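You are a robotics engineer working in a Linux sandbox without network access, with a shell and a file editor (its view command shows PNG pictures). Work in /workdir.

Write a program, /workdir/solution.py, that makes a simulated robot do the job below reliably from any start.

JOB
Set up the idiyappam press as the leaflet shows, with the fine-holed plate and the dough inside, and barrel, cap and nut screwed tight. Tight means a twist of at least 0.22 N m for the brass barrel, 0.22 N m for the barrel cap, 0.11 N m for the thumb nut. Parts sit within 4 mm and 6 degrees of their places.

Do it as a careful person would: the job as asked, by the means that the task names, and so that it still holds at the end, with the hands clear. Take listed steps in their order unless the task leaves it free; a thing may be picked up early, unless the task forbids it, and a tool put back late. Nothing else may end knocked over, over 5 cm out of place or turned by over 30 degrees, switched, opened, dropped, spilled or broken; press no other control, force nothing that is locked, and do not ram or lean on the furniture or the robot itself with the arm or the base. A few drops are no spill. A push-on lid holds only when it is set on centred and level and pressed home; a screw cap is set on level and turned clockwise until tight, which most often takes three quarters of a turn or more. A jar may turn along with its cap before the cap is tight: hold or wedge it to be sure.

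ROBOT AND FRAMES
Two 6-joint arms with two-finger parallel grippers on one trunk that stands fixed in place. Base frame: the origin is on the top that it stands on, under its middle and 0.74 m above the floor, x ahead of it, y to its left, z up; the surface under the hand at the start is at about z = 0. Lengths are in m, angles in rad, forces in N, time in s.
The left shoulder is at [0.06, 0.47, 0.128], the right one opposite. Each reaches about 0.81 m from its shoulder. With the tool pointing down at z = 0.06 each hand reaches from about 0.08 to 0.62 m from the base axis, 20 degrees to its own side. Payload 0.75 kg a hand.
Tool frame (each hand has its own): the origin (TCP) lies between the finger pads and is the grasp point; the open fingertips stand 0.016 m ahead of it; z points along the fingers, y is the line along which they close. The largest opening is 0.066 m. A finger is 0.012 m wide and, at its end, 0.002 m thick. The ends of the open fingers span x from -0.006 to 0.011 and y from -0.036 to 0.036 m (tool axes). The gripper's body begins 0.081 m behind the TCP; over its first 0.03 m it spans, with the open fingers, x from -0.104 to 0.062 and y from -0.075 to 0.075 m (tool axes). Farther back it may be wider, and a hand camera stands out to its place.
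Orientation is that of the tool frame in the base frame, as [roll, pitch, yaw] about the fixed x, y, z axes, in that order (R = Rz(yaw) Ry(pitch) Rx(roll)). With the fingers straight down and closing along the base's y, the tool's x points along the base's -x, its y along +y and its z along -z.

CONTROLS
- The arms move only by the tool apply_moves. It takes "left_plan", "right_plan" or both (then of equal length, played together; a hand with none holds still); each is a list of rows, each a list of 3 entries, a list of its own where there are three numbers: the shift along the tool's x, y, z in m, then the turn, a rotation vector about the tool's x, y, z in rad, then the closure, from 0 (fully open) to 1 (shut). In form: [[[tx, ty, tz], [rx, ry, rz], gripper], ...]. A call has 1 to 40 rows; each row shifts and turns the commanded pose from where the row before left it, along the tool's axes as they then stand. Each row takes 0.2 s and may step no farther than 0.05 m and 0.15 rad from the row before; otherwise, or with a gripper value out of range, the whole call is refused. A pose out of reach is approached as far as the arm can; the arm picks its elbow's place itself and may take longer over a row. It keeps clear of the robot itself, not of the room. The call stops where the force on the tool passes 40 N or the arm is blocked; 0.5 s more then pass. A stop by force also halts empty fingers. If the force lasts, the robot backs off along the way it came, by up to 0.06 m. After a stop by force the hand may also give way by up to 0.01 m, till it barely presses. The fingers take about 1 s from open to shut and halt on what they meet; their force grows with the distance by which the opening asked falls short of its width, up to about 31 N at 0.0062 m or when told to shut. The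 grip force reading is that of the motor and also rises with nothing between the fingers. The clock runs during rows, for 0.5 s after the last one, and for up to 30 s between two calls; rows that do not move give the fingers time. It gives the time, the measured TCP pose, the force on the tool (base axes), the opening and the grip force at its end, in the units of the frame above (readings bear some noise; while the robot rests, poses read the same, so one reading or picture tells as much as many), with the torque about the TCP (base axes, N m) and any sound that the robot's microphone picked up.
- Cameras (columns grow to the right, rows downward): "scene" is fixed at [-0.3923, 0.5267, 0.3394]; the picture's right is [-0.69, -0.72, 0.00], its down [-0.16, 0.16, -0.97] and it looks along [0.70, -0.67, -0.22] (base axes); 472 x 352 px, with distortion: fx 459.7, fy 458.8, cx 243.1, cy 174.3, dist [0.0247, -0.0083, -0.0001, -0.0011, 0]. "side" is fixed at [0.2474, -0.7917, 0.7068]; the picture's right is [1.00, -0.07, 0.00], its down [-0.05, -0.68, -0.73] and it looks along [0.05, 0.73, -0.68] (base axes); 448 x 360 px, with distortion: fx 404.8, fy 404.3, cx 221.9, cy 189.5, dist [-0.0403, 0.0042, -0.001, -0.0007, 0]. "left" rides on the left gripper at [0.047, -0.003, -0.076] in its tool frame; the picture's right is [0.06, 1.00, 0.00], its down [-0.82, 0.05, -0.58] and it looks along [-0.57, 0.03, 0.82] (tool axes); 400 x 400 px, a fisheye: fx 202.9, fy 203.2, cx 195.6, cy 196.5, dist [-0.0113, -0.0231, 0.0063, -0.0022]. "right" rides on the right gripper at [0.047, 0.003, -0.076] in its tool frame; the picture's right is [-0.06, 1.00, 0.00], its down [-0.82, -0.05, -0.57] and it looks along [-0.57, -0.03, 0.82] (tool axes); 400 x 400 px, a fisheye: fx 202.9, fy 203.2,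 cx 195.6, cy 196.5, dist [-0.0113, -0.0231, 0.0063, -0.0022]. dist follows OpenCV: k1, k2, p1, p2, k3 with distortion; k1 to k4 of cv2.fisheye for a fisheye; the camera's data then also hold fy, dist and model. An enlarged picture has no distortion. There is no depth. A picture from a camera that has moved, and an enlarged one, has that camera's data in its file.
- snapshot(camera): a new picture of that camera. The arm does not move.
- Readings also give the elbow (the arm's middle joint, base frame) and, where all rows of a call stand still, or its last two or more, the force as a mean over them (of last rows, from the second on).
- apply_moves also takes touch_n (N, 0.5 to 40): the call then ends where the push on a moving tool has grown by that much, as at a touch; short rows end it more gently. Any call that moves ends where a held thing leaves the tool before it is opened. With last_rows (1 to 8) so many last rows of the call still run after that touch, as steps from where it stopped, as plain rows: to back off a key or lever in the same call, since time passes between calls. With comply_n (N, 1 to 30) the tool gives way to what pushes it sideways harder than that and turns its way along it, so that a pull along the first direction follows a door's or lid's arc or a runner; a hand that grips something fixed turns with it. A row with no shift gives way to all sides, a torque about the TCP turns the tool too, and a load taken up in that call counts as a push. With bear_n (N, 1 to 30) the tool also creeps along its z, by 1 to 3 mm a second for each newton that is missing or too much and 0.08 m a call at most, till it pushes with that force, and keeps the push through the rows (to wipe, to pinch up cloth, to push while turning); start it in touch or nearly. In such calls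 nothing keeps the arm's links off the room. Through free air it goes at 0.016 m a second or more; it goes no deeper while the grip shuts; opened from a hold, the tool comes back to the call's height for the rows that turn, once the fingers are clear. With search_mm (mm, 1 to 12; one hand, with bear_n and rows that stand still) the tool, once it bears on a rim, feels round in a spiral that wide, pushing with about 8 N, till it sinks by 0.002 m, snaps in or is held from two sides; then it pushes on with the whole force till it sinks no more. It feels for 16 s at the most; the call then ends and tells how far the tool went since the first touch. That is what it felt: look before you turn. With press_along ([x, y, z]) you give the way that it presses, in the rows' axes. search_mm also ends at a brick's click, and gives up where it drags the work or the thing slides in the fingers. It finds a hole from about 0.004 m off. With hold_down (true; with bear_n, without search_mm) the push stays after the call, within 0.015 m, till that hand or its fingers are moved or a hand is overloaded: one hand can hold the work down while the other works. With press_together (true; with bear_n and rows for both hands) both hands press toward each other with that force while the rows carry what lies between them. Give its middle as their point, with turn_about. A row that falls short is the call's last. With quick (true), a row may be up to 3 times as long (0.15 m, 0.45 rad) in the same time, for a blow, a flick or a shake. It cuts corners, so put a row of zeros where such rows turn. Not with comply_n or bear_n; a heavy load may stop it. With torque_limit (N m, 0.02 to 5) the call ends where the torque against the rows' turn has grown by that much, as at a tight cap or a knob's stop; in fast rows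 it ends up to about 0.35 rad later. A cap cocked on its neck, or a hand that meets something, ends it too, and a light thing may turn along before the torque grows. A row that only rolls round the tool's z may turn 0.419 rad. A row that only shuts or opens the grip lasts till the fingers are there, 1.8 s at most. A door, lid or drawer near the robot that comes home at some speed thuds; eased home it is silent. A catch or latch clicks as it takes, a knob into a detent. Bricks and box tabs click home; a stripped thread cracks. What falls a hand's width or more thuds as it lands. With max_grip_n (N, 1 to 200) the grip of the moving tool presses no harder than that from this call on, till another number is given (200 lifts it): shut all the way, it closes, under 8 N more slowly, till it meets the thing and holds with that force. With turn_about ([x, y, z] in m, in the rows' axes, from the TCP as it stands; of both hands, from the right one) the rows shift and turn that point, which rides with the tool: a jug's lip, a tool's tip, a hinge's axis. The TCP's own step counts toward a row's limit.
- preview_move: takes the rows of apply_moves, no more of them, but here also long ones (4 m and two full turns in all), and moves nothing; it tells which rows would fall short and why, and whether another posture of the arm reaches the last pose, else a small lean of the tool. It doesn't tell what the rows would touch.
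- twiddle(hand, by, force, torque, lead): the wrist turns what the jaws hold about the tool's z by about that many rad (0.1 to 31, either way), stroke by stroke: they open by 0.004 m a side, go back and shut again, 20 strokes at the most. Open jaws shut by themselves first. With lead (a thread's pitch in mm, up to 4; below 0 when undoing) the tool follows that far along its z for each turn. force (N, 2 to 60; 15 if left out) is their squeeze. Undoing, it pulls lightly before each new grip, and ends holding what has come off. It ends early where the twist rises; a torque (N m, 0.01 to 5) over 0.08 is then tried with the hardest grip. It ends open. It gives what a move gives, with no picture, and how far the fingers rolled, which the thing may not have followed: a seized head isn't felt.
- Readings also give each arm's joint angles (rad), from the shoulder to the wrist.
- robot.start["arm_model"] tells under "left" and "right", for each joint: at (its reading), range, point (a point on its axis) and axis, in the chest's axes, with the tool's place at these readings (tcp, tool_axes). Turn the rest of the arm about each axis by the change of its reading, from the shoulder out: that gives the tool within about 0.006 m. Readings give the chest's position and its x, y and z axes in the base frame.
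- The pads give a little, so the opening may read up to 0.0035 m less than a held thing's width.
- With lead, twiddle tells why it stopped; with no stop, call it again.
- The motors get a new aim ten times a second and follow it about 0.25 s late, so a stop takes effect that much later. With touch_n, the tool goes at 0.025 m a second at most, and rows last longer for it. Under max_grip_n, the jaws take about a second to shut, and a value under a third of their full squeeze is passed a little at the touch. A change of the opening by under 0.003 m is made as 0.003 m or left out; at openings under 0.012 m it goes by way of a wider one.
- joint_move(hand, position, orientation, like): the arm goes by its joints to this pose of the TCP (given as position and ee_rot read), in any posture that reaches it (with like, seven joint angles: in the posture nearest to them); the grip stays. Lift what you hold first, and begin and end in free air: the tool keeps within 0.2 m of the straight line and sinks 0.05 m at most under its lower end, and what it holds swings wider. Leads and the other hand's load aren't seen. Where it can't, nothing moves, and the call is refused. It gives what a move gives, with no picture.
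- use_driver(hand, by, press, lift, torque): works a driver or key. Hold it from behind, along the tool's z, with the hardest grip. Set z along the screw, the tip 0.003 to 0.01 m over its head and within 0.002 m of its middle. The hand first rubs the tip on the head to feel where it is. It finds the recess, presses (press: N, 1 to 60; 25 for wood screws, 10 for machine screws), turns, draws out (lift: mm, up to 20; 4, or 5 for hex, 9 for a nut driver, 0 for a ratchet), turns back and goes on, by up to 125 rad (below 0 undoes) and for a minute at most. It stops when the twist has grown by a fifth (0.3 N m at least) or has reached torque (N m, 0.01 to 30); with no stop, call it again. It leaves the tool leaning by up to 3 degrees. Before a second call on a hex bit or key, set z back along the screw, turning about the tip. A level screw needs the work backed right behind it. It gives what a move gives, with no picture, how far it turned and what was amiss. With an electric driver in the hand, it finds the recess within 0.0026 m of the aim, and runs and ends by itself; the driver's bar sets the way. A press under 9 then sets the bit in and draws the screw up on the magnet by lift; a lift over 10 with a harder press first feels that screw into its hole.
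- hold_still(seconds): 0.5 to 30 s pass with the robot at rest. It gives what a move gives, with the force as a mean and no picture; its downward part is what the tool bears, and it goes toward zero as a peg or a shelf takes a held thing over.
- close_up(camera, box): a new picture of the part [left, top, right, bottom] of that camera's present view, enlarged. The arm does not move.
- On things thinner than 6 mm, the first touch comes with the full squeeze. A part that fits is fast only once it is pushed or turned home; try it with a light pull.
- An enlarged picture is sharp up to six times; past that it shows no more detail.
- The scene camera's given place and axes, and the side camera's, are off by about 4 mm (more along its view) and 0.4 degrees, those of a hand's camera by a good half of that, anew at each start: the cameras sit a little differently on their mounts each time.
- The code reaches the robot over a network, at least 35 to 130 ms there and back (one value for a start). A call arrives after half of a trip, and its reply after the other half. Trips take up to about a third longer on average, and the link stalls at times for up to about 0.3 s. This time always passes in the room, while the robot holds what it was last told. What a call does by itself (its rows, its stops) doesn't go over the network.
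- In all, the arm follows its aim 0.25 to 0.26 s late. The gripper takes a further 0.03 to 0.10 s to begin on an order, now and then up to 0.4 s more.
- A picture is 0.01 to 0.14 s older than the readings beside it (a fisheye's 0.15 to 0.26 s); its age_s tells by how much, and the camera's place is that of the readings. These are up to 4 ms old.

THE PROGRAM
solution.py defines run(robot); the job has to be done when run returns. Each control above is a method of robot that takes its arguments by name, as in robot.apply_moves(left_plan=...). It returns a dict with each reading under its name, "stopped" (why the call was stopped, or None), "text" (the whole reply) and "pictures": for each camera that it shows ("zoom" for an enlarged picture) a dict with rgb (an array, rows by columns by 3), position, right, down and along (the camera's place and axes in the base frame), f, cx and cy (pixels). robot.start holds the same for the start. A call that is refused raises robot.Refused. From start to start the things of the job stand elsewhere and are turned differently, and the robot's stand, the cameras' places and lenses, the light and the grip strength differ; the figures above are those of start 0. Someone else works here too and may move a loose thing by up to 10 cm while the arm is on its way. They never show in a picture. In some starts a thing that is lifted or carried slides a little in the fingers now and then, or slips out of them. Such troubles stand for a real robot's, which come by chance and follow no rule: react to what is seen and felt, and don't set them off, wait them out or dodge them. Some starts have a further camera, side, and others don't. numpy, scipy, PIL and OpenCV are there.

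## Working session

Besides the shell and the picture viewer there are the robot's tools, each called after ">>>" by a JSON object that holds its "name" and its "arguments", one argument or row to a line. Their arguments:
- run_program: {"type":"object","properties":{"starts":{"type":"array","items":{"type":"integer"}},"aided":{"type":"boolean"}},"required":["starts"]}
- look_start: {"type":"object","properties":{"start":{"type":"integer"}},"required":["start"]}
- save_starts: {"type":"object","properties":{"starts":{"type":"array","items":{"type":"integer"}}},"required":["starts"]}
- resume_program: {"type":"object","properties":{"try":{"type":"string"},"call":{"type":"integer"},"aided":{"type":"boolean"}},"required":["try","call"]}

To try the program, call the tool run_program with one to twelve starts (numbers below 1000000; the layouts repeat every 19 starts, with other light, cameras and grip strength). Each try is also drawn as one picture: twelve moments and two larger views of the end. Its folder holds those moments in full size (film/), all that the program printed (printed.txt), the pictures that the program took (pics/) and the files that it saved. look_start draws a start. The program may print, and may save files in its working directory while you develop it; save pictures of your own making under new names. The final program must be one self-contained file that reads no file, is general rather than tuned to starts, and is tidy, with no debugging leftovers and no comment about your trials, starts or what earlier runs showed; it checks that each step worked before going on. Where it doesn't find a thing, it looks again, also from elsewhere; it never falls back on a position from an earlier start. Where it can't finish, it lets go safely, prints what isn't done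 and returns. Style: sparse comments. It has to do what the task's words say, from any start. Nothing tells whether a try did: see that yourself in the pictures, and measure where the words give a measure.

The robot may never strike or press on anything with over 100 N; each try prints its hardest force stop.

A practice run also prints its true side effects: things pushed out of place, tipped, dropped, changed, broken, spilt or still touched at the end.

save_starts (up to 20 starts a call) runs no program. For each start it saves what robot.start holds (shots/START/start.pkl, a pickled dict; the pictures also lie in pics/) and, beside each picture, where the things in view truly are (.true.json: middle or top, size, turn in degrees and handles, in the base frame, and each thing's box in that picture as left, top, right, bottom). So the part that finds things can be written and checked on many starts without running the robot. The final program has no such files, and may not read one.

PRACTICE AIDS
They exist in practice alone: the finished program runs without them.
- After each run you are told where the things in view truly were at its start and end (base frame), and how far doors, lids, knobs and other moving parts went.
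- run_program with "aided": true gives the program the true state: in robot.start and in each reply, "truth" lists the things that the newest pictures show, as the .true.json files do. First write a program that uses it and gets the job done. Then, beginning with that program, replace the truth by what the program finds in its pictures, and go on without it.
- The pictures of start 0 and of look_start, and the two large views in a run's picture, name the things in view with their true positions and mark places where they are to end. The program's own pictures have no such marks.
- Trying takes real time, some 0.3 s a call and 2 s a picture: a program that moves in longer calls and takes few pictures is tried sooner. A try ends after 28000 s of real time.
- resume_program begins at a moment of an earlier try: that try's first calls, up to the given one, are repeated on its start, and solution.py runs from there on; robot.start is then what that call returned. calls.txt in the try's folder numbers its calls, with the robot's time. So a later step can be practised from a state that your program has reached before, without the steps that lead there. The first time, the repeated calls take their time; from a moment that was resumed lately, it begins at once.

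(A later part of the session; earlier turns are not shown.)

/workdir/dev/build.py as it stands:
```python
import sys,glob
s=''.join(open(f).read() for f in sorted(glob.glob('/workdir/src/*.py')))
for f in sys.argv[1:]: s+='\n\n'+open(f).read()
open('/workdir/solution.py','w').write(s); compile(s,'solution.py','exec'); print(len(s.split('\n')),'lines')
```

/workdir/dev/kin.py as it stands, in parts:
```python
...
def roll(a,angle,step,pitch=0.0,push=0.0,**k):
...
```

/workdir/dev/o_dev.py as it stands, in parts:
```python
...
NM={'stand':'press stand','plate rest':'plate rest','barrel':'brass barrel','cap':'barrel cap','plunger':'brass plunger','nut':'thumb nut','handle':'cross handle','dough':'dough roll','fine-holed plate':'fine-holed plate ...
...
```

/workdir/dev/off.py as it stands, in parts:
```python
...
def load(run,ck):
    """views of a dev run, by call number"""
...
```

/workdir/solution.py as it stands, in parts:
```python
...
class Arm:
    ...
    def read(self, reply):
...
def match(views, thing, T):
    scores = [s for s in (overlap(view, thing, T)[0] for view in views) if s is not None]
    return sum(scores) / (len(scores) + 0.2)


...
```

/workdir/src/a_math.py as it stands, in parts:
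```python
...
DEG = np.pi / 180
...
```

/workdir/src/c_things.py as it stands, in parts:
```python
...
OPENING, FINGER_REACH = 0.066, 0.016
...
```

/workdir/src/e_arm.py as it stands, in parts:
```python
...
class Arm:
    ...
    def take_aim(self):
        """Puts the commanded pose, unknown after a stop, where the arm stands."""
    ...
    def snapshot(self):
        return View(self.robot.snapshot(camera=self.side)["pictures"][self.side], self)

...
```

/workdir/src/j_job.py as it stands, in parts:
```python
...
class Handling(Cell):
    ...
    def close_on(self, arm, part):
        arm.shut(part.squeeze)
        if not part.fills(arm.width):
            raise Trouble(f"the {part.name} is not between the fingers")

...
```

```bash
cd /workdir && wc runs/039_start0/log.txt && cut -c1-170 runs/039_start0/log.txt | sed 's/np.float64//g; s/  */ /g' | head -330
```

```text
  355  4678 24583 runs/039_start0/log.txt
 0 0 == recover: ck_0
 0 0 recover fine-ho
 0 0 free_hands
 2 2 take_stock
 24 42 find_press (.,.,.,.)
 24 42 -> find_press True 
 24 42 calibrate
 57 115 -> calibrate True 
 59 124 fit fine-ho q0.74 d [ 0.5 1.1 -1.4 0.1 -0.5 0.2] at [416.9 178.2 20.6] L0.6 err [ 0.9 1.2 -1.4]
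 59 124 hole_count . [417 178 21]L1
 59 124 -> hole_count 61 
 59 124 -> take_stock stand [1 0 1] fine-ho [ 1 1 -1] barrel [1 0 0] dough [1 1 0] plunger [2 0 0] cap [2 0 0] handle [ 1 -1 0] nut [ 1 -1 -1] leaflet [ 1 2 -1] p
 59 124 == mount fine-holed plate: ck_59
 59 124 mount fine-ho
 59 124 place_stand
 59 124 hop fine-ho left tilt 15 None
 59 124 pick left fine-ho [ 1 0 20]L165
 62 133 fit fine-ho q0.77 d [0.3 0.2 0.1 0.1 0.7 0.9] at [417.2 178.3 20.7] L0.3 err [ 1.2 1.3 -1.3]
 64 135 fit fine-ho q0.79 d [-0.1 0. 0.1 -0.3 0. 0.3] at [417.1 178.3 20.8] L0.2 err [ 1.1 1.3 -1.2]
 66 136 fit fine-ho q0.79 d [ 0. 0. 0.1 -0.2 -0. 0.2] at [417.1 178.4 20.9] L0.3 err [ 1.1 1.4 -1.1]
 67 137 close_on left fine-ho
 68 139 -> close_on w44.7
 70 140 fit fine-ho q0.78 d [ 0.3 -0.5 -0.1 -0.1 -0.1 -0.1] at [415.6 178.7 58.2] L0.4 err [ 1.6 0.7 -1.8]
 70 140 put_on left fine-ho
 72 145 fit fine-ho q0.84 d [-0. 0. -0. 0. 0.1 0.1] at [ 248.6 -116.1 82.3] L0.3 err [ 1.6 -0.1 0.3]
 73 145 fit stand q0.75 d [-0.2 0.1 0.2 -0.3 0.4 -0.2] at [289.1 -80.4 0.2] L0.5 err [ 1.4 -0.2 0.7]
 75 147 fit fine-ho q0.83 d [ 0. 0.1 0.1 0.1 -0. 0. ] at [290.6 -78.5 77.2] L0.3 err [2.6 0.5 0.2]
 81 152 insert left fine-ho [290 -80 68]L0
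 81 152 lower left [290 -80 73]L0
 82 153 -> lower True left [ 0.5 1.3 0.2 0.2 -0.1 0. ]
 82 153 -> insert True 
 84 156 is_seated left fine-ho 0.000
 85 156 fit stand q0.75 d [ 0.1 0.2 -0. -0.1 -0.1 0.2] at [289.2 -80.2 0.2] L0.4 err [ 1.5 -0. 0.7]
 86 156 fit fine-ho q0.77 d [ 0.3 0.3 -0.2 -0.6 0.6 0. ] at [289.8 -79.8 68. ] L0.9 err [1.9 0.2 0. ]
 86 156 -> is_seated True 
 86 156 -> mount true [0.288, -0.08, 0.072] yaw -105.0 tilt 0
 86 156 == mount barrel: ck_86
 86 156 mount barrel
 86 156 place_stand
 86 156 hop barrel left tilt 60 None
 86 156 pick left barrel [-8 0 46]L120
 89 161 fit barrel q0.78 d [ 0.3 -0.1 -0.5 -0.1 0.2 0.7] at [209.6 100.6 33.3] L97.0 err [ 1.3 0.5 -0.8]
 91 163 fit barrel q0.78 d [-0.1 0.1 -0.1 0. -0.1 -0.1] at [209.5 100.7 33.2] L96.9 err [ 1.2 0.5 -0.8]
 93 164 fit barrel q0.79 d [ 0.2 -0. 0.2 0. -0. 0.1] at [209.6 100.7 33.4] L96.9 err [ 1.4 0.5 -0.6]
 95 166 close_on left barrel
 96 168 -> close_on w48.5
 98 169 fit barrel q0.79 d [ 0.2 0.1 -0.1 -0.1 -0.1 -0.2] at [209.5 102.8 69.5] L96.6 err [ 1.3 0.6 -0.3]
 98 169 put_on left barrel
 100 178 fit barrel q0.80 d [-0.1 -0. -0.1 -0. 0.1 0. ] at [267.4 -49.8 86.2] L0.4 err [2.2 0.8 0.2]
 101 178 fit stand q0.71 d [ 0.4 0.5 -0.3 0.2 -0.4 0.2] at [289.6 -79.7 -0.1] L0.1 err [1.7 0.3 0.4]
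 103 180 fit barrel q0.80 d [-0. 0. 0. 0. 0. 0.] at [287.7 -78.1 77.7] L0.5 err [ 1.8 0.4 -0.3]
 108 184 insert left barrel [290 -80 60]L0
 108 184 lower left [290 -80 67]L0
 111 189 -> lower True left [ 0.4 -1.7 3.9 -0.4 0. 0.2]
 111 189 -> insert True 
 113 193 is_seated left barrel 0.008
 114 193 fit stand q0.75 d [ 0.2 0.1 0. -0.1 -0. -0.2] at [289.8 -79.6 -0.1] L0.2 err [1.8 0.5 0.4]
 115 193 fit barrel q0.79 d [ 0.2 0.1 -0.5 -0.1 -0.1 -0. ] at [289.8 -79.5 67.4] L0.1 err [ 1.7 0.4 -0.6]
 115 193 -> is_seated True 
 115 193 == tighten barrel: ck_115
 115 193 tighten barrel
 116 199 stroke right barrel 5.200 0.319
 119 208 fit barrel q0.81 d [-0.1 -1.1 0.5 0.1 0.3 0.2] at [289.7 -80.6 67.9] L0.3 err [ 1.7 -0.8 -0.1]
 121 209 fit barrel q0.82 d [-0.2 0.1 -0. -0. -0. 0.2] at [289.5 -80.5 67.8] L0.3 err [ 1.5 -0.6 -0.2]
 123 211 fit barrel q0.82 d [-0.1 -0. 0.2 -0.1 0.1 0.2] at [289.4 -80.5 68. ] L0.4 err [ 1.5 -0.6 -0. ]
 125 212 fit barrel q0.81 d [ 0.4 0. -0. 0. -0.1 -0.1] at [289.8 -80.5 68. ] L0.3 err [ 1.8 -0.6 -0. ]
 128 215 close_on right barrel
 129 216 -> close_on w48.5
 132 226 -> stroke (5.189,False) true [0.288, -0.08, 0.105] yaw 136.0 tilt 0 z136.1
 132 226 stroke right barrel 5.200 0.319
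 134 230 fit barrel q0.82 d [-0.2 0.1 0.4 0.1 0.2 0. ] at [289.6 -80.4 65.7] L0.2 err [ 1.6 -0.5 0.7]
 136 231 close_on right barrel
 137 233 -> close_on w48.1
 140 243 -> stroke (5.181,False) true [0.288, -0.08, 0.103] yaw -164.0 tilt 0 z131.3
 140 243 stroke right barrel 5.200 0.319
 142 246 fit barrel q0.82 d [0.1 0.1 0.1 0.1 0.2 0. ] at [289.7 -80.3 63.2] L0.3 err [ 1.7 -0.4 0.2]
 146 250 close_on right barrel
 147 251 -> close_on w47.9
 150 262 -> stroke (5.161,False) true [0.288, -0.08, 0.1] yaw -96.0 tilt 0 z130.6
 150 262 stroke right barrel 5.200 0.319
 152 265 fit barrel q0.80 d [-0.2 -0.2 0.4 0.1 0.3 0. ] at [289.5 -80.5 60.9] L0.3 err [ 1.6 -0.6 0.9]
 157 269 close_on right barrel
 158 271 -> close_on w48.1
 159 272 !! right joints allow a turn about the tool's z of: [5.411, -0.524] | stopped in row 5 (right hand): the torque grew by the amount asked; the commanded pose
 162 275 -> stroke (0.200,True) true [0.288, -0.08, 0.1] yaw -104.0 tilt 0 z130.3
 162 275 stroke right barrel 5.200 0.319
 164 276 fit barrel q0.81 d [ 0. -0.1 -0.4 0. 0.3 0. ] at [289.6 -80.5 60.4] L0.3 err [ 1.6 -0.7 0.4]
 170 281 close_on right barrel
 171 282 -> close_on w48.5
 172 284 !! right joints allow a turn about the tool's z of: [5.411, -0.698] | stopped in row 4 (right hand): the torque grew by the amount asked; the commanded pose
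 175 286 -> stroke (0.266,True) true [0.288, -0.08, 0.1] yaw -107.0 tilt 0 z130.8
 176 288 is_seated right barrel 0
 177 288 fit stand q0.78 d [-1.1 -1. 0.5 0.3 0.4 -0. ] at [288.7 -80.6 0.4] L0.3 err [ 1. -0.6 0.9]
 178 288 fit barrel q0.79 d [ 0.2 1. -0.4 -0.2 -0. 0.1] at [289.1 -80.8 60.4] L0.4 err [ 1.2 -0.9 0.4]
 178 288 -> is_seated True 
 178 288 -> tighten true [0.288, -0.08, 0.1] yaw -107.0 tilt 0
 178 288 -> mount true [0.288, -0.08, 0.1] yaw -107.0 tilt 0
 178 288 == mount dough: ck_178
 178 288 mount dough
 178 288 place_stand
 178 288 hop dough left tilt 30 None
 178 288 pick left dough [ 2 1 46]L150
 182 304 fit dough q0.81 d [-0.5 0.2 -1.4 -0. 0.2 0. ] at [211.6 283.9 2.9] L0.2 err [ 1. 0.9 -1.6]
 184 305 fit dough q0.82 d [ 0.4 -0.2 0.2 -0. -0. 0. ] at [212. 283.7 3.1] L0.2 err [ 1.4 0.7 -1.4]
 186 307 fit dough q0.83 d [-0.2 0.1 0.2 0. 0. 0. ] at [211.8 283.7 3.3] L0.2 err [ 1.2 0.7 -1.2]
 189 309 close_on left dough
 190 313 -> close_on w32.1
 192 314 fit dough q0.74 d [-0.4 -0.4 -0.6 0.1 -0. -0.2] at [211.4 285.5 42. ] L0.6 err [ 0.2 0.2 -1.5]
 192 314 put_on left dough
 194 320 fit dough q0.76 d [ 0. 0.2 -0. 0.1 0. -0.2] at [ 260.7 -120.1 146.9] L0.8 err [ 2.7 -0.7 0.4]
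 195 320 fit stand q0.73 d [ 0.8 0.2 0.3 -0.4 0.1 -0.2] at [289.5 -80.4 0.7] L0.5 err [ 1.8 -0.2 1.2]
 196 320 fit barrel q0.73 d [-0.1 0.2 -0.5 0. -0.2 0.6] at [289.9 -79.9 60.2] L0.4 err [1.9 0.2 0.2]
 198 322 fit dough q0.76 d [ 0. 0.1 0. 0.1 -0. -0.3] at [293.1 -79. 144. ] L0.2 err [ 3.1 -0.3 -0.5]
 204 327 insert left dough [290 -80 76]L0
 204 327 lower left [290 -80 115]L0
 209 335 -> lower True left [-1.4 -0.8 -2.4 0. 0.1 -0.1]
 209 335 -> insert True 
 211 338 is_seated left dough 0.000
 212 338 fit stand q0.74 d [ 0.1 0.3 -0.4 -0.1 -0.2 0.2] at [289.6 -80.1 0.3] L0.4 err [1.8 0.2 0.8]
 213 338 fit barrel q0.75 d [ 0.1 -0.2 0.5 0. 0.2 -0.4] at [289.9 -79.7 60.3] L0.4 err [1.9 0.4 0.3]
 214 338 fit dough q0.86 d [-1.4 -0. -1.2 1.8 0.3 -0.1] at [288.9 -79.5 75. ] L1.8 err [ 3. -0.5 -1.5]
 214 338 -> is_seated True 
 214 338 -> mount true [0.286, -0.08, 0.099] yaw 4.0 tilt 0
 214 338 == mount plunger: ck_214
 214 338 mount plunger
 214 338 place_stand
 214 338 hop plunger right tilt 0 None
 214 338 pick right plunger [ 1 3 74]L180
 218 347 fit plunger q0.74 d [-0.3 0.3 0.2 0.4 0. 1.8] at [ 254.5 -289.9 0.3] L0.4 err [ 1.6 -0.2 -0.2]
 220 349 fit plunger q0.76 d [-0. 0. 0.1 0.1 0. 0.6] at [ 254.5 -289.8 0.4] L0.6 err [ 1.7 -0.3 -0.1]
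 222 351 fit plunger q0.76 d [ 0. -0.2 -0.2 -0. -0.1 1.8] at [ 254.5 -290. 0.2] L0.5 err [ 1.6 -0.5 -0.3]
 223 352 close_on right plunger
 224 353 -> close_on w11.1
 226 355 fit plunger q0.79 d [ 0.1 0. -0.1 -0. 0.1 1.3] at [ 254.5 -291. 38.5] L0.5 err [ 1.9 -0.2 -0. ]
 226 355 put_on right plunger
 228 360 fit plunger q0.77 d [-0. 0.1 -0. 0. 0. 0. ] at [237.3 -80. 153.1] L0.1 err [ 3.2 -1. 1.6]
 229 360 fit stand q0.77 d [-0.5 -0.6 0. 0.5 0.3 0.2] at [289.1 -80.6 0.3] L0.5 err [ 1.5 -0.7 0.8]
 230 360 fit barrel q0.72 d [-0.4 -0. 0.5 0. -0.1 -0.2] at [289.3 -80.8 60.9] L0.5 err [ 1.5 -1. 0.9]
 232 363 fit plunger q0.79 d [ 0. -0. 0. -0. -0.1 -0.4] at [289.8 -81.6 146.5] L0.2 err [ 2.8 -0.5 1. ]
 233 364 insert right plunger [290 -81 122]L0
 233 364 lower right [290 -81 121]L0
 237 370 -> lower True left [-0.7 0.3 0.8 -0.3 0.1 -0.1]
 237 370 -> insert True 
 239 373 is_seated right plunger 0.000
 240 373 fit stand q0.77 d [-0.6 0.1 -0.2 0. -0.1 -0.1] at [288.5 -80.6 0.1] L0.4 err [ 0.9 -0.6 0.6]
 241 373 fit barrel q0.79 d [ 0.3 -0.1 -0. 0. 0.1 0.1] at [289. -80.9 60.7] L0.5 err [ 1.2 -1.1 0.7]
 242 373 fit plunger q0.82 d [-0.9 0.1 -0.2 0.2 0.6 -2.8] at [289.2 -81. 121.7] L0.6 err [ 2.7 -1.2 1.2]
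 242 373 -> is_seated True 
 242 373 -> mount true [0.287, -0.08, 0.173] yaw -106.0 tilt 0
 242 373 == mount cap: ck_242
 242 373 mount cap
 242 373 place_stand
 242 373 hop cap right tilt 0 None
 242 373 pick right cap [ 0 0 23]L180
 245 379 fit cap q0.75 d [ 0.2 -0.4 -0.2 0.1 0.3 0. ] at [ 288.9 -397.6 -0.3] L0.3 err [ 2.2 -0.6 -0.3]
 247 381 fit cap q0.79 d [ 0. -0.1 -0.1 -0.1 0.1 0.3] at [ 289. -397.8 -0.4] L0.4 err [ 2.2 -0.7 -0.4]
 249 382 fit cap q0.78 d [ 0. 0.2 -0. 0.1 -0.1 -0.4] at [ 289. -397.6 -0.5] L0.3 err [ 2.2 -0.6 -0.5]
 251 384 close_on right cap
 252 385 -> close_on w55.9
 254 387 fit cap q0.78 d [ 0.1 -0. -0.2 0. 0. -0. ] at [ 289.1 -397.8 38.1] L0.4 err [ 2.4 -0.8 -0.9]
 254 387 put_on right cap
 256 393 fit cap q0.78 d [ 0. -0. 0. -0.1 0. 0. ] at [ 302.2 -131.9 237.3] L0.2 err [ 2.1 -1. 0.3]
 257 393 fit stand q0.77 d [ 0.9 -0.1 0.1 0. -0.3 0. ] at [289.5 -80.7 0.3] L0.2 err [ 1.6 -0.8 0.8]
 258 393 fit barrel q0.77 d [ 0. 0.1 0.2 0. -0.2 -0.2] at [289.7 -80.9 61. ] L0.3 err [ 1.6 -1.2 1. ]
 260 396 fit cap q0.77 d [-0. -0. -0. 0. 0. 0.] at [290.2 -82.2 232.5] L0.2 err [ 2.1 -1.3 0.5]
 263 398 insert right cap [290 -81 129]L0
 263 398 lower right [290 -81 136]L0
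 278 421 -> lower True left [-0.4 0.4 0.4 -0.1 0. 0.1]
 278 421 -> insert True 
 280 424 is_seated right cap 0.008
 281 424 fit stand q0.75 d [0.2 0.3 0.1 0.2 0.1 0.1] at [289.6 -80.4 0.4] L0.4 err [ 1.8 -0.6 0.9]
 282 424 fit barrel q0.72 d [ 0. 0. -0.7 -0.3 -0.1 0. ] at [289.9 -80.8 60.5] L0.2 err [ 1.8 -1. 0.5]
 283 424 fit cap q0.75 d [ 0.2 0.3 -0.7 0.4 0.2 -0. ] at [289.9 -81. 136.3] L0.5 err [ 1.8 -1.2 0.3]
 283 424 -> is_seated True 
 283 424 == tighten cap: ck_283
 283 424 tighten cap
 283 424 stroke right cap 5.200 0.319
 285 428 fit cap q0.78 d [ 0.3 -0.2 0.1 -0.4 -0.1 -0.3] at [290.2 -81.2 136.4] L0.1 err [ 2.1 -1.3 0.4]
 292 435 close_on right cap
 293 436 -> close_on w56.3
 296 446 -> stroke (5.197,False) true [0.288, -0.08, 0.145] yaw -9.0 tilt 0 z156.0
 296 446 stroke right cap 5.200 0.319
 298 450 fit cap q0.80 d [-0.3 0.7 0.2 0.2 0.1 0. ] at [290. -80.5 134. ] L0.2 err [ 1.8 -0.7 1. ]
 301 452 close_on right cap
 302 454 -> close_on w56.3
 305 464 -> stroke (5.190,False) true [0.288, -0.08, 0.143] yaw 58.0 tilt 0 z152.2
 305 464 stroke right cap 5.200 0.319
 307 467 fit cap q0.80 d [ 0. -0.1 0. 0.1 0.1 0.1] at [290. -80.6 131.4] L0.2 err [ 1.9 -0.7 0.4]
 312 471 close_on right cap
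 313 473 -> close_on w56.3
 316 483 -> stroke (5.188,False) true [0.288, -0.08, 0.14] yaw 126.0 tilt 0 z148.5
 316 483 stroke right cap 5.200 0.319
 318 486 fit cap q0.80 d [0. 0.1 0.1 0.1 0.1 0. ] at [290. -80.5 128.9] L0.2 err [ 1.9 -0.6 0.9]
 322 490 close_on right cap
 323 491 -> close_on w56.3
 324 493 !! right joints allow a turn about the tool's z of: [5.236, -0.698] | stopped in row 5 (right hand): the torque grew by the amount asked; the commanded pose
 327 496 -> stroke (0.398,True) true [0.288, -0.08, 0.14] yaw 109.0 tilt 0 z152.0
 327 496 stroke right cap 5.200 0.319
 329 497 fit cap q0.80 d [-0.4 -0.1 0.3 0.1 0.1 0. ] at [289.6 -80.6 129. ] L0.1 err [ 1.5 -0.7 1. ]
 333 500 close_on right cap
 334 501 -> close_on w55.6
 335 503 !! right joints allow a turn about the tool's z of: [5.585, -0.524] | stopped in row 4 (right hand): the torque grew by the amount asked; the commanded pose
 338 505 -> stroke (0.092,True) true [0.288, -0.08, 0.14] yaw 104.0 tilt 0 z153.2
 339 508 is_seated right cap 0
 340 508 fit stand q0.79 d [-0.6 -0.7 -0.3 -0.3 0. -0.1] at [289. -81. 0.1] L0.3 err [ 1.2 -1.1 0.6]
 341 508 fit barrel q0.75 d [ 0.2 0.1 0.4 0.4 -0.1 -0.1] at [289.5 -81. 60.6] L0.2 err [ 1.3 -1.3 0.6]
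 342 508 fit cap q0.80 d [ 0.7 -0.6 -0.1 0.3 0.2 -0. ] at [289.8 -81.2 128.5] L0.3 err [ 1.6 -1.3 0.5]
 342 508 -> is_seated True 
 342 508 -> tighten true [0.288, -0.08, 0.14] yaw 104.0 tilt 0
 342 508 -> mount true [0.288, -0.08, 0.14] yaw 104.0 tilt 0
 342 508 == mount handle: ck_342
 342 508 mount handle
 342 508 place_stand
 342 508 hop handle right tilt 0 None
 342 508 pick right handle [ 0 0 20]L180
 345 516 fit handle q0.82 d [ 1.9 0.3 -0.4 -0.1 -0.2 0.3] at [ 439.5 -178.8 -0.4] L0.3 err [ 2.5 -0.8 -0.4]
 347 517 fit handle q0.12 d [12.2 0.4 -2.9 -0.9 -0.6 -1.3] at [ 451.7 -178.5 -3.3] L1.3 err [83.6 33.7 -3.3]
 347 517 x the handle is not where it was
 347 517 x the handle is not where it was
 347 517 == recover: ck_347
 347 517 recover handle
 347 517 free_hands
 349 520 take_stock
 367 559 find_press (.,.,.,.)
 367 559 -> find_press True 
 367 559 -> take_stock stand [1 0 0] fine-ho [1 0 0] barrel [1 0 0] dough [ 2 -1 -2] plunger [ 2 -1 1] cap [1 0 0] handle [ 0 -1 0] nut [ 1 -1 -1] leaflet [ 1 2 -1
 367 559 == mount handle: ck_367
 367 559 mount handle
 367 559 place_stand
 367 559 hop handle right tilt 0 None
 367 559 pick right handle [ 0 0 20]L180
 371 574 fit handle q0.82 d [ 0.9 1.1 -0.3 0.1 0.2 0.1] at [ 369.4 -211.9 -0.3] L0.2 err [ 1.4 0. -0.3]
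 373 575 fit handle q0.82 d [-0.4 -0.1 -0.2 0.1 0.3 0. ] at [ 369. -212.1 -0.5] L0.5 err [ 1. -0.1 -0.5]
 375 577 fit handle q0.83 d [0.1 0.2 0.1 0. 0. 0. ] at [ 369.1 -211.9 -0.4] L0.5 err [ 1.1 0.1 -0.4]
 376 578 close_on right handle
 377 579 -> close_on w23.1
 379 581 fit handle q0.83 d [-0.2 -0. -0.1 0.1 -0.1 0. ] at [ 366.9 -213.3 39.4] L0.5 err [ 1.9 -0.3 -0.6]
 379 581 put_on right handle
 382 593 fit handle q0.81 d [-0.1 0. 0.1 -0.3 0.1 -0.1] at [ 241. -100.7 239.4] L0.3 err [ 3. -0.7 0.4]
 383 593 fit stand q0.80 d [-0.4 -0.3 -0.2 0.1 0. -0.8] at [288.8 -80.6 -0.2] L0.2 err [ 0.9 -0.7 0.3]
 384 593 fit plunger q0.77 d [0.7 0.2 1.1 0.2 0.2 2.6] at [289.4 -80.7 122.4] L0.6 err [ 2.8 -1.1 1.9]
 386 596 fit handle q0.80 d [-0. -0. 0.1 -0. 0. 0. ] at [290.9 -81.5 233. ] L0.2 err [ 2.9 -0.5 1. ]
 388 597 insert right handle [290 -81 200]L0
 388 597 lower right [290 -81 209]L0
 392 604 -> lower True left [-0.1 -0.5 1.1 0.1 -0.2 0.1]
 393 609 lower right [290 -81 199]L0
 395 612 -> lower True left [-0.4 0.1 2.5 0.1 -0.1 0.2]
 395 612 -> insert True 
 397 615 is_seated right handle 0.000
 398 615 fit stand q0.71 d [-0.2 0.6 0.4 0.1 0.3 0.6] at [288.6 -80. 0.2] L0.5 err [ 0.9 -0.2 0.7]
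 399 615 fit plunger q0.72 d [-0.6 -0.8 0.2 -0.2 -0.5 -3.7] at [289.4 -81.2 123. ] L0.4 err [ 2.6 -1.6 2.5]
 400 615 fit handle q0.81 d [-0.5 0.2 -1.1 0.4 0.6 0.1] at [289.8 -81.2 199.3] L0.8 err [ 2.9 -1.3 0.3]
 400 615 -> is_seated True 
 400 615 -> mount true [0.287, -0.08, 0.207] yaw 80.0 tilt 0
 400 615 == mount nut: ck_400
 400 615 mount nut
 400 615 place_stand
 400 615 hop nut right tilt 0 None
 400 615 pick right nut [ 0 0 20]L180
 403 622 fit nut q0.69 d [ 0.9 0.5 -0.2 -0.3 0.5 1.9] at [ 537.7 -312.6 -0.2] L0.6 err [ 2.2 -0.6 -1. ]
 405 625 fit nut q0.68 d [ 0.2 -0.2 -0.6 0.5 -0.2 -1.7] at [ 537.9 -312.8 -0.8] L0.3 err [ 2.3 -0.9 -1.6]
 407 627 fit nut q0.68 d [ 0.1 0.2 0.5 -0.1 -0.3 -0.8] at [ 537.9 -312.6 -0.3] L0.2 err [ 2.4 -0.7 -1.1]
 409 629 close_on right nut
 410 630 -> close_on w27.1
 412 632 fit nut q0.72 d [ 0.3 -0.2 0.1 0.1 0.2 0. ] at [ 539. -312. 38.9] L0.3 err [ 2.5 -1. -0.9]
 412 632 put_on right nut
 414 636 fit nut q0.72 d [-0. 0. 0.1 -0. -0.1 -0. ] at [ 314.9 -126.3 240.8] L0.1 err [ 3.3 -0.4 1. ]
 415 636 fit stand q0.72 d [ 0.8 -0.1 -0.3 0. -0.1 -0.3] at [289.4 -80.1 -0.1] L0.4 err [ 1.7 -0.2 0.4]
 416 636 fit handle q0.81 d [-0.5 1.4 -0.1 -0.2 -0. 0.3] at [289.5 -80. 198.9] L0.5 err [ 2.6 -0. -0.1]
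 418 639 fit nut q0.70 d [-0. 0. 0.1 0. 0. -0. ] at [288.8 -79.1 235.1] L0.1 err [ 3.2 -1.2 1.3]
 420 640 insert right nut [290 -80 215]L0
 420 640 lower right [290 -80 219]L0
 423 645 -> lower True left [ 0.1 -0.5 2. -0. -0.1 0.1]
 423 645 -> insert True 
 425 648 is_seated right nut 0.005
 426 648 fit stand q0.76 d [-0.1 -0.3 -0. 0. 0. 0.1] at [289.4 -80.4 -0.1] L0.4 err [ 1.6 -0.6 0.4]
 427 648 fit handle q0.80 d [ 0.6 -0.8 -0.4 -0.2 -0.8 -0.1] at [290.2 -81.1 198.5] L0.3 err [ 2.1 -1.1 -0.5]
 428 648 fit nut q0.67 d [ 0.5 -1.3 1.6 1.1 -0.2 -0. ] at [290.1 -81.4 222. ] L1.1 err [ 2.5 -1.7 1.2]
 428 648 -> is_seated True 
 428 648 == tighten nut: ck_428
 428 648 tighten nut
 431 657 fit handle q0.75 d [-0.1 1.8 0. 0. 0.2 0.2] at [290. -79.4 198.5] L0.1 err [ 2. 0.6 -0.5]
 433 658 fit handle q0.70 d [-0.3 -0.4 0.6 -1.1 0.1 -0. ] at [289.8 -79.8 199.2] L1.0 err [1.8 0.4 0.2]
 435 660 fit handle q0.71 d [ 0.2 0.1 -0.2 0.5 -0.3 0. ] at [289.9 -79.7 198.9] L0.6 err [ 1.9 0.4 -0.1]
 440 666 stroke right nut 5.200 0.160
 442 668 fit nut q0.67 d [ 0.3 0.2 0.4 -0.2 0.6 5.3] at [290.5 -81.2 222.4] L1.0 err [ 3. -1.4 1.6]
 445 672 close_on right nut
 446 674 -> close_on w26.5
 449 684 -> stroke (5.191,False) true [0.287, -0.08, 0.23] yaw -52.0 tilt 0 z244.0
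 449 684 stroke right nut 5.200 0.160
 451 687 fit nut q0.67 d [-0.3 0.7 0.1 0.3 0. 0.4] at [290.2 -80.5 221.7] L0.3 err [ 2.8 -0.8 0.9]
 454 690 close_on right nut
 455 692 -> close_on w26.5
 458 702 -> stroke (5.190,False) true [0.287, -0.08, 0.229] yaw 16.0 tilt 0 z242.8
 458 702 stroke right nut 5.200 0.160
 460 706 fit nut q0.67 d [-0.3 -0.7 0. 0.5 0.2 0.5] at [289.9 -81.2 220.9] L0.5 err [ 2.6 -1.5 1.1]
 465 710 close_on right nut
 466 712 -> close_on w27.1
 469 722 -> stroke (5.189,False) true [0.287, -0.081, 0.228] yaw 80.0 tilt 0 z241.5
 469 722 stroke right nut 5.200 0.160
 471 726 fit nut q0.65 d [ 0.3 -0.9 0.2 0.1 0.3 0.7] at [290.2 -82.1 220.2] L0.3 err [ 2.9 -1.3 1.4]
 476 731 close_on right nut
 477 732 -> close_on w27.1
 480 742 -> stroke (5.193,False) true [0.287, -0.08, 0.227] yaw 143.0 tilt 0 z239.0
 480 742 stroke right nut 5.200 0.160
 482 746 fit nut q0.70 d [-0.1 0.9 -0.1 -0. 0.1 0.1] at [290.1 -81.2 219.3] L0.1 err [ 2.7 -1.4 1.5]
 484 748 close_on right nut
 485 750 -> close_on w26.5
 488 760 -> stroke (5.191,False) true [0.287, -0.081, 0.226] yaw -154.0 tilt 0 z236.5
 488 760 stroke right nut 5.200 0.160
 490 763 fit nut q0.68 d [-0.2 -0.1 0.2 0.3 0.2 0.4] at [289.9 -81.3 218.7] L0.4 err [ 2.5 -0.5 1.9]
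 492 766 close_on right nut
 493 767 -> close_on w26.5
 496 778 -> stroke (5.191,False) true [0.287, -0.08, 0.226] yaw -90.0 tilt 0 z238.9
 496 778 stroke right nut 5.200 0.160
 498 781 fit nut q0.66 d [-0.1 -0.1 -0.4 0.1 0.3 0.7] at [289.7 -81.4 217.4] L0.3 err [ 2.4 -1.6 0.6]
 501 784 close_on right nut
 502 785 -> close_on w27.1
 505 796 -> stroke (5.195,False) true [0.287, -0.081, 0.225] yaw -26.0 tilt 0 z236.8
 505 796 stroke right nut 5.200 0.160
 507 799 fit nut q0.66 d [ 0.2 0.1 -0. 0.1 0.4 -0.1] at [290. -81.3 216.6] L0.4 err [ 2.7 -0.5 0.8]
 513 804 close_on right nut
 514 806 -> close_on w27.1
 515 813 !! right joints allow a turn about the tool's z of: [2.618, -3.316] | stopped in row 24 (right hand): the torque grew by the amount asked; the commanded pos
 518 816 -> stroke (3.007,True) true [0.288, -0.081, 0.224] yaw 163.0 tilt 0 z231.5
 518 816 stroke right nut 5.200 0.160
 520 818 fit nut q0.68 d [ 0.5 0. -0.9 0.2 0.3 0.2] at [290.5 -81.2 215.2] L0.3 err [ 2.2 -0.5 1.4]
 527 824 close_on right nut
 528 826 -> close_on w26.9
 529 827 !! right joints allow a turn about the tool's z of: [5.236, -0.698] | stopped in row 4 (right hand): the torque grew by the amount asked; the commanded pose
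```

View /workdir/runs/039_start0/film.png

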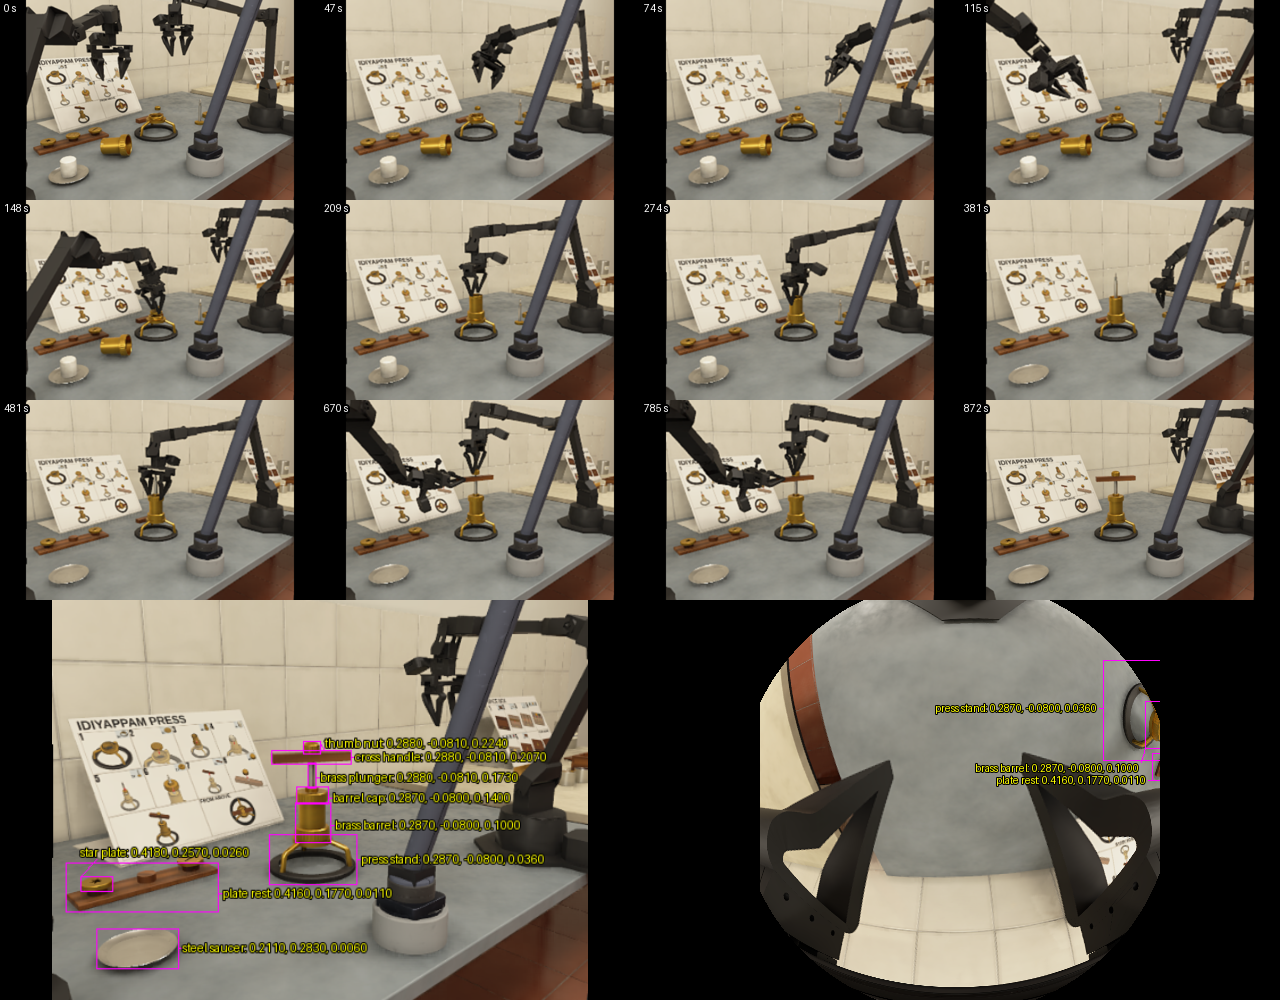

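```bash
cd /workdir && cat > dev/lg.py <<'EOF'
"""lg.py run [from to]: full log of a call range; without range a digest"""
import sys,re,glob
for run in sorted(glob.glob('/workdir/runs/'+sys.argv[1]+'*')):
    try: L=open(run+'/log.txt').read().split('\n')[:-1]
    except OSError: print(run,'no log'); continue
    tidy=lambda l:re.sub(r' +',' ',l.replace('np.float64','')).replace('[ ','[').strip()[:190]
    print('#',run.split('/')[-1])
    if len(sys.argv)>2:
        for l in L:
            if int(sys.argv[2])<=int(l[:4])<=int(sys.argv[3]): print(tidy(re.sub(r"\w+ joints allow.*?\] \|",'',l)))
        continue
    out=[]; last=None
    for l in L:
        n=int(l[:4]); b=l[10:].strip()
        if b.startswith('== mount'): out.append(f'\n {n} {b[9:13]}:')
        elif b.startswith('== recover') and n: out.append(f'RECOVER@{n}')
        elif b.startswith('hop'): out.append(re.sub(r'hop .*? (left|right) tilt ',lambda m:m[1][0],tidy(b)).replace(' None',''))
        elif b.startswith('x '):
            if b!=last: out.append(f'X@{n}<{b[2:]}>')
        elif b.startswith('-> stroke'):
            m=re.match(r'-> stroke \((.*?),(\w+)',b); out.append(f'{float(m[1]):.1f}'+'T'*(m[2]=='True'))
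        elif b.startswith('fit') and float(re.search(r' q([\d.]+)',b)[1])<0.6: out.append(f'lowq@{n}({b[4:8]} {re.search(r" q([0-9.]+)",b)[1]})')
        elif b.startswith('-> insert False'): out.append(f'BLOCKED@{n}')
        elif b.startswith('-> is_seated False'): out.append(f'UNSEATED@{n}')
        elif b.startswith('-> hole_count'): out.append('h'+b.split()[2])
        elif b.startswith('-> take_stock') and 'NONE' in b: out.append('missing:'+','.join(re.findall(r'(\S+) ?\S* NONE',b)))
        elif b.startswith(('!!','REFUSED')) and 'torque grew' not in b: out.append(f'!@{n}<'+re.sub(r"\w+ joints allow.*?\] \|",'',b[2:]).strip()[:110]+'>')
        last=b
    print(' '.join(out), '| end',L[-1][:10] if L else '')
EOF
python3 dev/lg.py 039; python3 dev/lg.py 039 529 600; tail -n 12 runs/039_start0/calls.txt | cut -c1-200; ls -la --time-style=full-iso runs/039_start0/{solution.py,log.txt}; du -sh runs/039_start0; df -h /workdir | tail -1
```

```text
# 039_start0
h61 
 59 fine: l15 
 86 barr: l60 5.2 5.2 5.2 0.2T 0.3T 
 178 doug: l30 
 214 plun: r0 
 242 cap:: r0 5.2 5.2 5.2 0.4T 0.1T 
 342 hand: r0 lowq@347(hand 0.12) X@347<the handle is not where it was> RECOVER@347 
 367 hand: r0 
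 400 nut:: r0 5.2 5.2 5.2 5.2 5.2 5.2 5.2 3.0T 0.3T | end  566  863 
# 039_start0
529 827 !! stopped in row 4 (right hand): the torque grew by the amount asked; the commanded pose is now the measured one
532 830 -> stroke (0.262,True) true [0.288, -0.081, 0.224] yaw 157.0 tilt 0 z235.4
537 842 is_seated right nut 0
538 842 fit stand q0.74 d [-1.1 -0.7 0.3 -0.1 0.1 0. ] at [288.2 -81.1 0.2] L0.4 err [1.5 -1.2 0.7]
539 842 fit handle q0.81 d [1.3 -0.8 -0.5 -0.1 -0.7 -0.5] at [290.5 -80.7 198.7] L1.2 err [2.3 -0.6 -0.3]
540 842 fit nut q0.66 d [0.8 0.3 0.7 0.8 0.3 -0. ] at [290.5 -81.1 216.1] L0.8 err [2.2 -1.4 1.3]
540 842 -> is_seated True
540 842 -> tighten true [0.288, -0.08, 0.224] yaw 149.0 tilt 0
540 842 set_handle
541 842 fit stand q0.76 d [-0. 0. 0.2 0. 0. -0. ] at [288.2 -81. 0.3] L0.4 err [1.5 -1.2 0.8]
542 842 fit handle q0.81 d [-0.1 0.1 -0.5 0. -0.6 -0.1] at [290.4 -80.6 198.3] L1.6 err [2.2 -0.5 -0.7]
543 842 fit handle q0.79 d [-0. -0. -0.1 0. -0.2 -0. ] at [290.4 -80.7 198.3] L1.8 err [2.2 -0.6 -0.7]
545 845 fit nut q0.66 d [0.3 0.2 -0. -0.3 -0.1 -0.8] at [290.7 -81. 216.3] L0.6 err [2.4 -1.2 1.5]
548 848 close_on right nut
549 849 -> close_on w26.0
553 854 fit stand q0.76 d [0.4 0.1 -0.1 -0.2 -0. -0.1] at [288.6 -80.9 0.2] L0.4 err [1.9 -1. 0.7]
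554 854 fit handle q0.80 d [-0.1 -1.2 0.3 -0. 0.1 -3.9] at [290.8 -81.2 198.5] L1.8 err [2.6 -0.1 -0.5]
555 854 fit handle q0.81 d [-0. -0. 0.1 -0.1 -0. 0. ] at [290.8 -81.2 198.6] L1.9 err [2.6 -0.1 -0.4]
557 855 fit nut q0.67 d [-0.5 -1.5 0.2 -0.3 0.5 0.3] at [290.7 -81.8 216.4] L0.7 err [2.3 -0.7 1.6]
559 857 close_on right nut
560 859 -> close_on w26.7
564 863 fit stand q0.77 d [0.2 -0.2 0. 0. -0. 0. ] at [288.8 -81.1 0.3] L0.4 err [2.1 -1.1 0.8]
565 863 fit handle q0.80 d [-0. 0.1 0.1 0. 0. -0.1] at [290.8 -81.3 198.7] L1.9 err [2.6 -0.2 -0.3]
566 863 fit handle q0.80 d [-0. -0. -0. -0. -0. -0.] at [290.8 -81.3 198.6] L1.9 err [2.6 -0.2 -0.4]
566 863 -> mount true [0.288, -0.081, 0.224] yaw 141.0 tilt 0
566 863 free_hands
558 856.6 s apply_moves
559 857.4 s apply_moves
560 859.0 s apply_moves
561 860.1 s apply_moves
562 861.5 s apply_moves
563 862.9 s apply_moves
564 863.0 s close_up
565 863.1 s close_up
566 863.3 s close_up
567 864.3 s apply_moves
568 865.3 s apply_moves
569 872.3 s apply_moves
-rw-r--r-- 1 agent agent 24583 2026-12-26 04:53:30.295873963 +0000 runs/039_start0/log.txt
-rw-r--r-- 1 agent agent 87496 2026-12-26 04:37:27.230456787 +0000 runs/039_start0/solution.py
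59M	runs/039_start0
/dev/vda        252G  2.2G   80G   3% /
```

```bash
cd /workdir; ls runs/039_start0/pics | sed 's/^[0-9]*_//' | sort | uniq -c; awk '{print $4}' runs/039_start0/calls.txt | sort | uniq -c; python3 - <<'EOF'
import os,glob,re
fs=sorted(glob.glob('/workdir/runs/039_start0/v*.jpg'))
import time
for f in fs[::8]: print(f[-9:],round(os.path.getmtime(f)-os.path.getmtime(fs[0]),1),end=' | ')
EOF
```

```text
      9 left.json
      9 left.png
      9 right.json
      9 right.png
      1 scene.json
      1 scene.png
      1 side.json
      1 side.png
    138 zoom.json
    138 zoom.png
    407 apply_moves
    138 close_up
      8 joint_move
     16 snapshot
v0059.jpg 0.0 | v0085.jpg 29.6 | v0103.jpg 57.0 | v0142.jpg 130.6 | v0192.jpg 212.6 | v0218.jpg 250.1 | v0240.jpg 275.3 | v0257.jpg 298.5 | v0307.jpg 376.0 | v0371.jpg 475.0 | v0398.jpg 520.4 | v0415.jpg 542.0 | v0435.jpg 565.4 | v0507.jpg 773.8 | v0545.jpg 842.3 | 
```

```bash
cd /workdir && python3 - <<'EOF'
import pickle,numpy as np
log=pickle.load(open('runs/039_start0/log.pkl','rb'))
for n,k,r in log:
    if 'torque_limit' in k: print(r['call'],r['right_moment'],r['right_ft_force'],r['left_moment'],r['right_grip_force'],bool(r['stopped']))
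EOF
cat >> dev/o_dev.py <<'EOF'
def reread(J,n):
    RB.n=n
    for a in J.arms: a.read(RB.start); a.aim=None; a.closure=float(np.clip(1-a.width/OPENING,0,1))
def yaws(tag,*names):
    RB.snapshot(camera='scene'); print(tag,' '.join(f"{n} {RB.truth[NM[n]]['yaw']:.0f} z{RB.truth[NM[n]]['centre'][2]}" for n in names))
EOF
cat > dev/o_t.py <<'EOF'
RESUME='/workdir/runs/039_start0/ck_428.pkl'
def go(J):
    reread(J,532); helper,arm=J.arms; K=J.kit; N=('nut','handle','plunger')
    yaws('start',*N); arm.take_aim(); J.close_on(arm,K.nut); yaws('closed',*N)
    for a in (-0.08,-0.08,-0.08,-0.08,-0.08,-0.08,0.16,0.16,0.16,0.16):
        q=arm.q[5]; arm.roll(a,0.04); yaws(f'roll {a} dq {(arm.q[5]-q)/DEG:.1f} M {arm.reply["right_moment"]}',*N)
EOF
python3 dev/build.py dev/o_dev.py dev/o_t.py
```

```text
130 [-0.25, -0.04, 0.06] [-1.3, -1.9, 6.3] [0.0, -0.03, 0.03] 30.5 False
138 [-0.12, 0.08, 0.01] [-1.0, -2.0, 4.6] [0.01, 0.06, 0.01] 30.5 False
148 [0.07, 0.19, 0.35] [-1.8, -4.1, 4.6] [0.0, 0.02, 0.02] 30.5 False
159 [0.19, -0.12, -0.41] [-1.5, -1.9, -1.0] [0.0, 0.01, 0.0] 29.8 True
172 [-0.01, -0.14, -0.22] [-1.7, -1.5, -0.1] [-0.01, 0.0, -0.01] 28.4 True
294 [-0.12, 0.15, 0.04] [-1.5, -2.5, 2.5] [0.0, 0.02, 0.01] 29.1 False
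303 [-0.2, 0.29, 0.06] [1.8, 0.4, 3.8] [0.01, 0.0, 0.01] 29.6 False
314 [-0.19, 0.38, 0.16] [1.6, 0.6, 6.9] [0.0, 0.0, 0.03] 29.0 False
324 [-0.12, -0.23, -0.4] [-1.6, -2.0, -0.4] [-0.01, 0.01, -0.02] 29.1 True
335 [0.11, -0.18, -0.41] [0.0, 2.4, 0.8] [-0.01, -0.02, 0.03] 30.5 True
447 [0.12, -0.05, 0.01] [-2.0, -1.1, -2.7] [-0.05, 0.01, -0.03] 31.0 False
456 [0.0, -0.06, 0.05] [-1.8, -2.2, 0.6] [-0.01, 0.0, -0.02] 30.8 False
467 [-0.07, -0.02, -0.02] [1.0, 1.3, 0.1] [0.04, -0.01, 0.02] 30.9 False
478 [-0.15, 0.05, 0.02] [-0.1, 2.5, -0.6] [0.0, -0.03, 0.02] 31.0 False
486 [-0.14, 0.05, -0.02] [1.4, 2.3, -0.1] [0.02, -0.02, -0.01] 31.3 False
494 [-0.18, 0.05, 0.06] [1.8, 3.7, 1.1] [0.0, -0.02, 0.02] 30.6 False
503 [-0.12, 0.08, -0.01] [0.7, 2.5, 0.5] [0.0, 0.0, 0.01] 31.0 False
515 [0.04, -0.1, -0.04] [-0.2, -2.0, -0.1] [0.01, 0.01, 0.09] 31.1 True
529 [0.11, -0.02, -0.11] [-0.5, -1.6, 0.7] [0.01, -0.01, 0.13] 31.0 True
1833 lines
```

>>> {"name": "resume_program", "arguments": {
  "try": "039_start0",
  "call": 532,
  "aided": true
}}

```text
start 0: the program ran to its end; ended at 849 s after 24 calls; force stops 0; side effects: press handle is still touched; press nut is still touched; picture: runs/040_start0/film.png
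truly, at the start (base frame, m): press stand middle [0.288, -0.08, 0.036], turned -119.0 degrees; fine-holed plate middle [0.416, 0.177, 0.026], turned -92.0 degrees; dough roll middle [0.211, 0.283, 0.027], turned -58.0 degrees; brass plunger middle [0.253, -0.29, 0.053], turned 158.0 degrees; cross handle middle [0.437, -0.178, 0.008], turned -89.0 degrees; brass barrel middle [0.24, 0.124, 0.029], turned 37.0 degrees; barrel cap middle [0.287, -0.397, 0.012], turned 59.0 degrees; thumb nut middle [0.536, -0.312, 0.01], turned -102.0 degrees; slotted plate middle [0.413, 0.097, 0.026], turned -62.0 degrees; plate rest middle [0.416, 0.177, 0.011], turned -92.0 degrees; star plate middle [0.418, 0.257, 0.026], turned -92.0 degrees; leaflet middle [0.645, -0.022, 0.133], turned -84.0 degrees; steel saucer middle [0.211, 0.283, 0.006], turned -58.0 degrees
truly, at the end (base frame, m): press stand middle [0.288, -0.08, 0.036], turned -119.0 degrees; fine-holed plate middle [0.288, -0.08, 0.072], turned -105.0 degrees; dough roll middle [0.286, -0.08, 0.098], turned 1.0 degrees; brass plunger middle [0.287, -0.08, 0.174], turned 153.0 degrees; cross handle middle [0.286, -0.08, 0.207], turned 72.0 degrees; brass barrel middle [0.287, -0.08, 0.1], turned -106.0 degrees; barrel cap middle [0.287, -0.08, 0.14], turned 104.0 degrees; thumb nut middle [0.286, -0.08, 0.224], turned 151.0 degrees; slotted plate middle [0.413, 0.097, 0.026], turned -62.0 degrees; plate rest middle [0.416, 0.177, 0.011], turned -92.0 degrees; star plate middle [0.418, 0.257, 0.026], turned -92.0 degrees; leaflet middle [0.645, -0.022, 0.133], turned -84.0 degrees; steel saucer middle [0.211, 0.283, 0.006], turned -58.0 degrees
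start nut 157 z0.224 handle 77 z0.206 plunger 158 z0.173
closed nut 157 z0.224 handle 77 z0.207 plunger 158 z0.173
roll -0.08 dq -3.8 M [0.08, -0.01, -0.17] nut 161 z0.224 handle 80 z0.207 plunger 161 z0.174
roll -0.08 dq -4.5 M [-0.09, 0.07, -0.2] nut 164 z0.224 handle 83 z0.207 plunger 164 z0.173
roll -0.08 dq -4.7 M [-0.04, 0.06, -0.18] nut 169 z0.224 handle 83 z0.207 plunger 164 z0.173
roll -0.08 dq -4.5 M [-0.09, 0.05, -0.17] nut 173 z0.224 handle 83 z0.207 plunger 164 z0.174
roll -0.08 dq -4.5 M [0.06, 0.12, -0.14] nut 178 z0.224 handle 83 z0.207 plunger 164 z0.174
roll -0.08 dq -4.6 M [-0.09, 0.05, -0.16] nut -178 z0.224 handle 83 z0.207 plunger 164 z0.174
roll 0.16 dq 7.3 M [-0.09, 0.02, 0.11] nut 175 z0.224 handle 76 z0.207 plunger 157 z0.174
roll 0.16 dq 8.5 M [-0.2, -0.07, 0.15] nut 168 z0.224 handle 74 z0.207 plunger 155 z0.174
roll 0.16 dq 8.9 M [-0.16, -0.08, 0.22] nut 159 z0.224 handle 73 z0.207 plunger 154 z0.174
roll 0.16 dq 9.4 M [-0.17, 0.04, 0.26] nut 151 z0.224 handle 72 z0.207 plunger 153 z0.174
```

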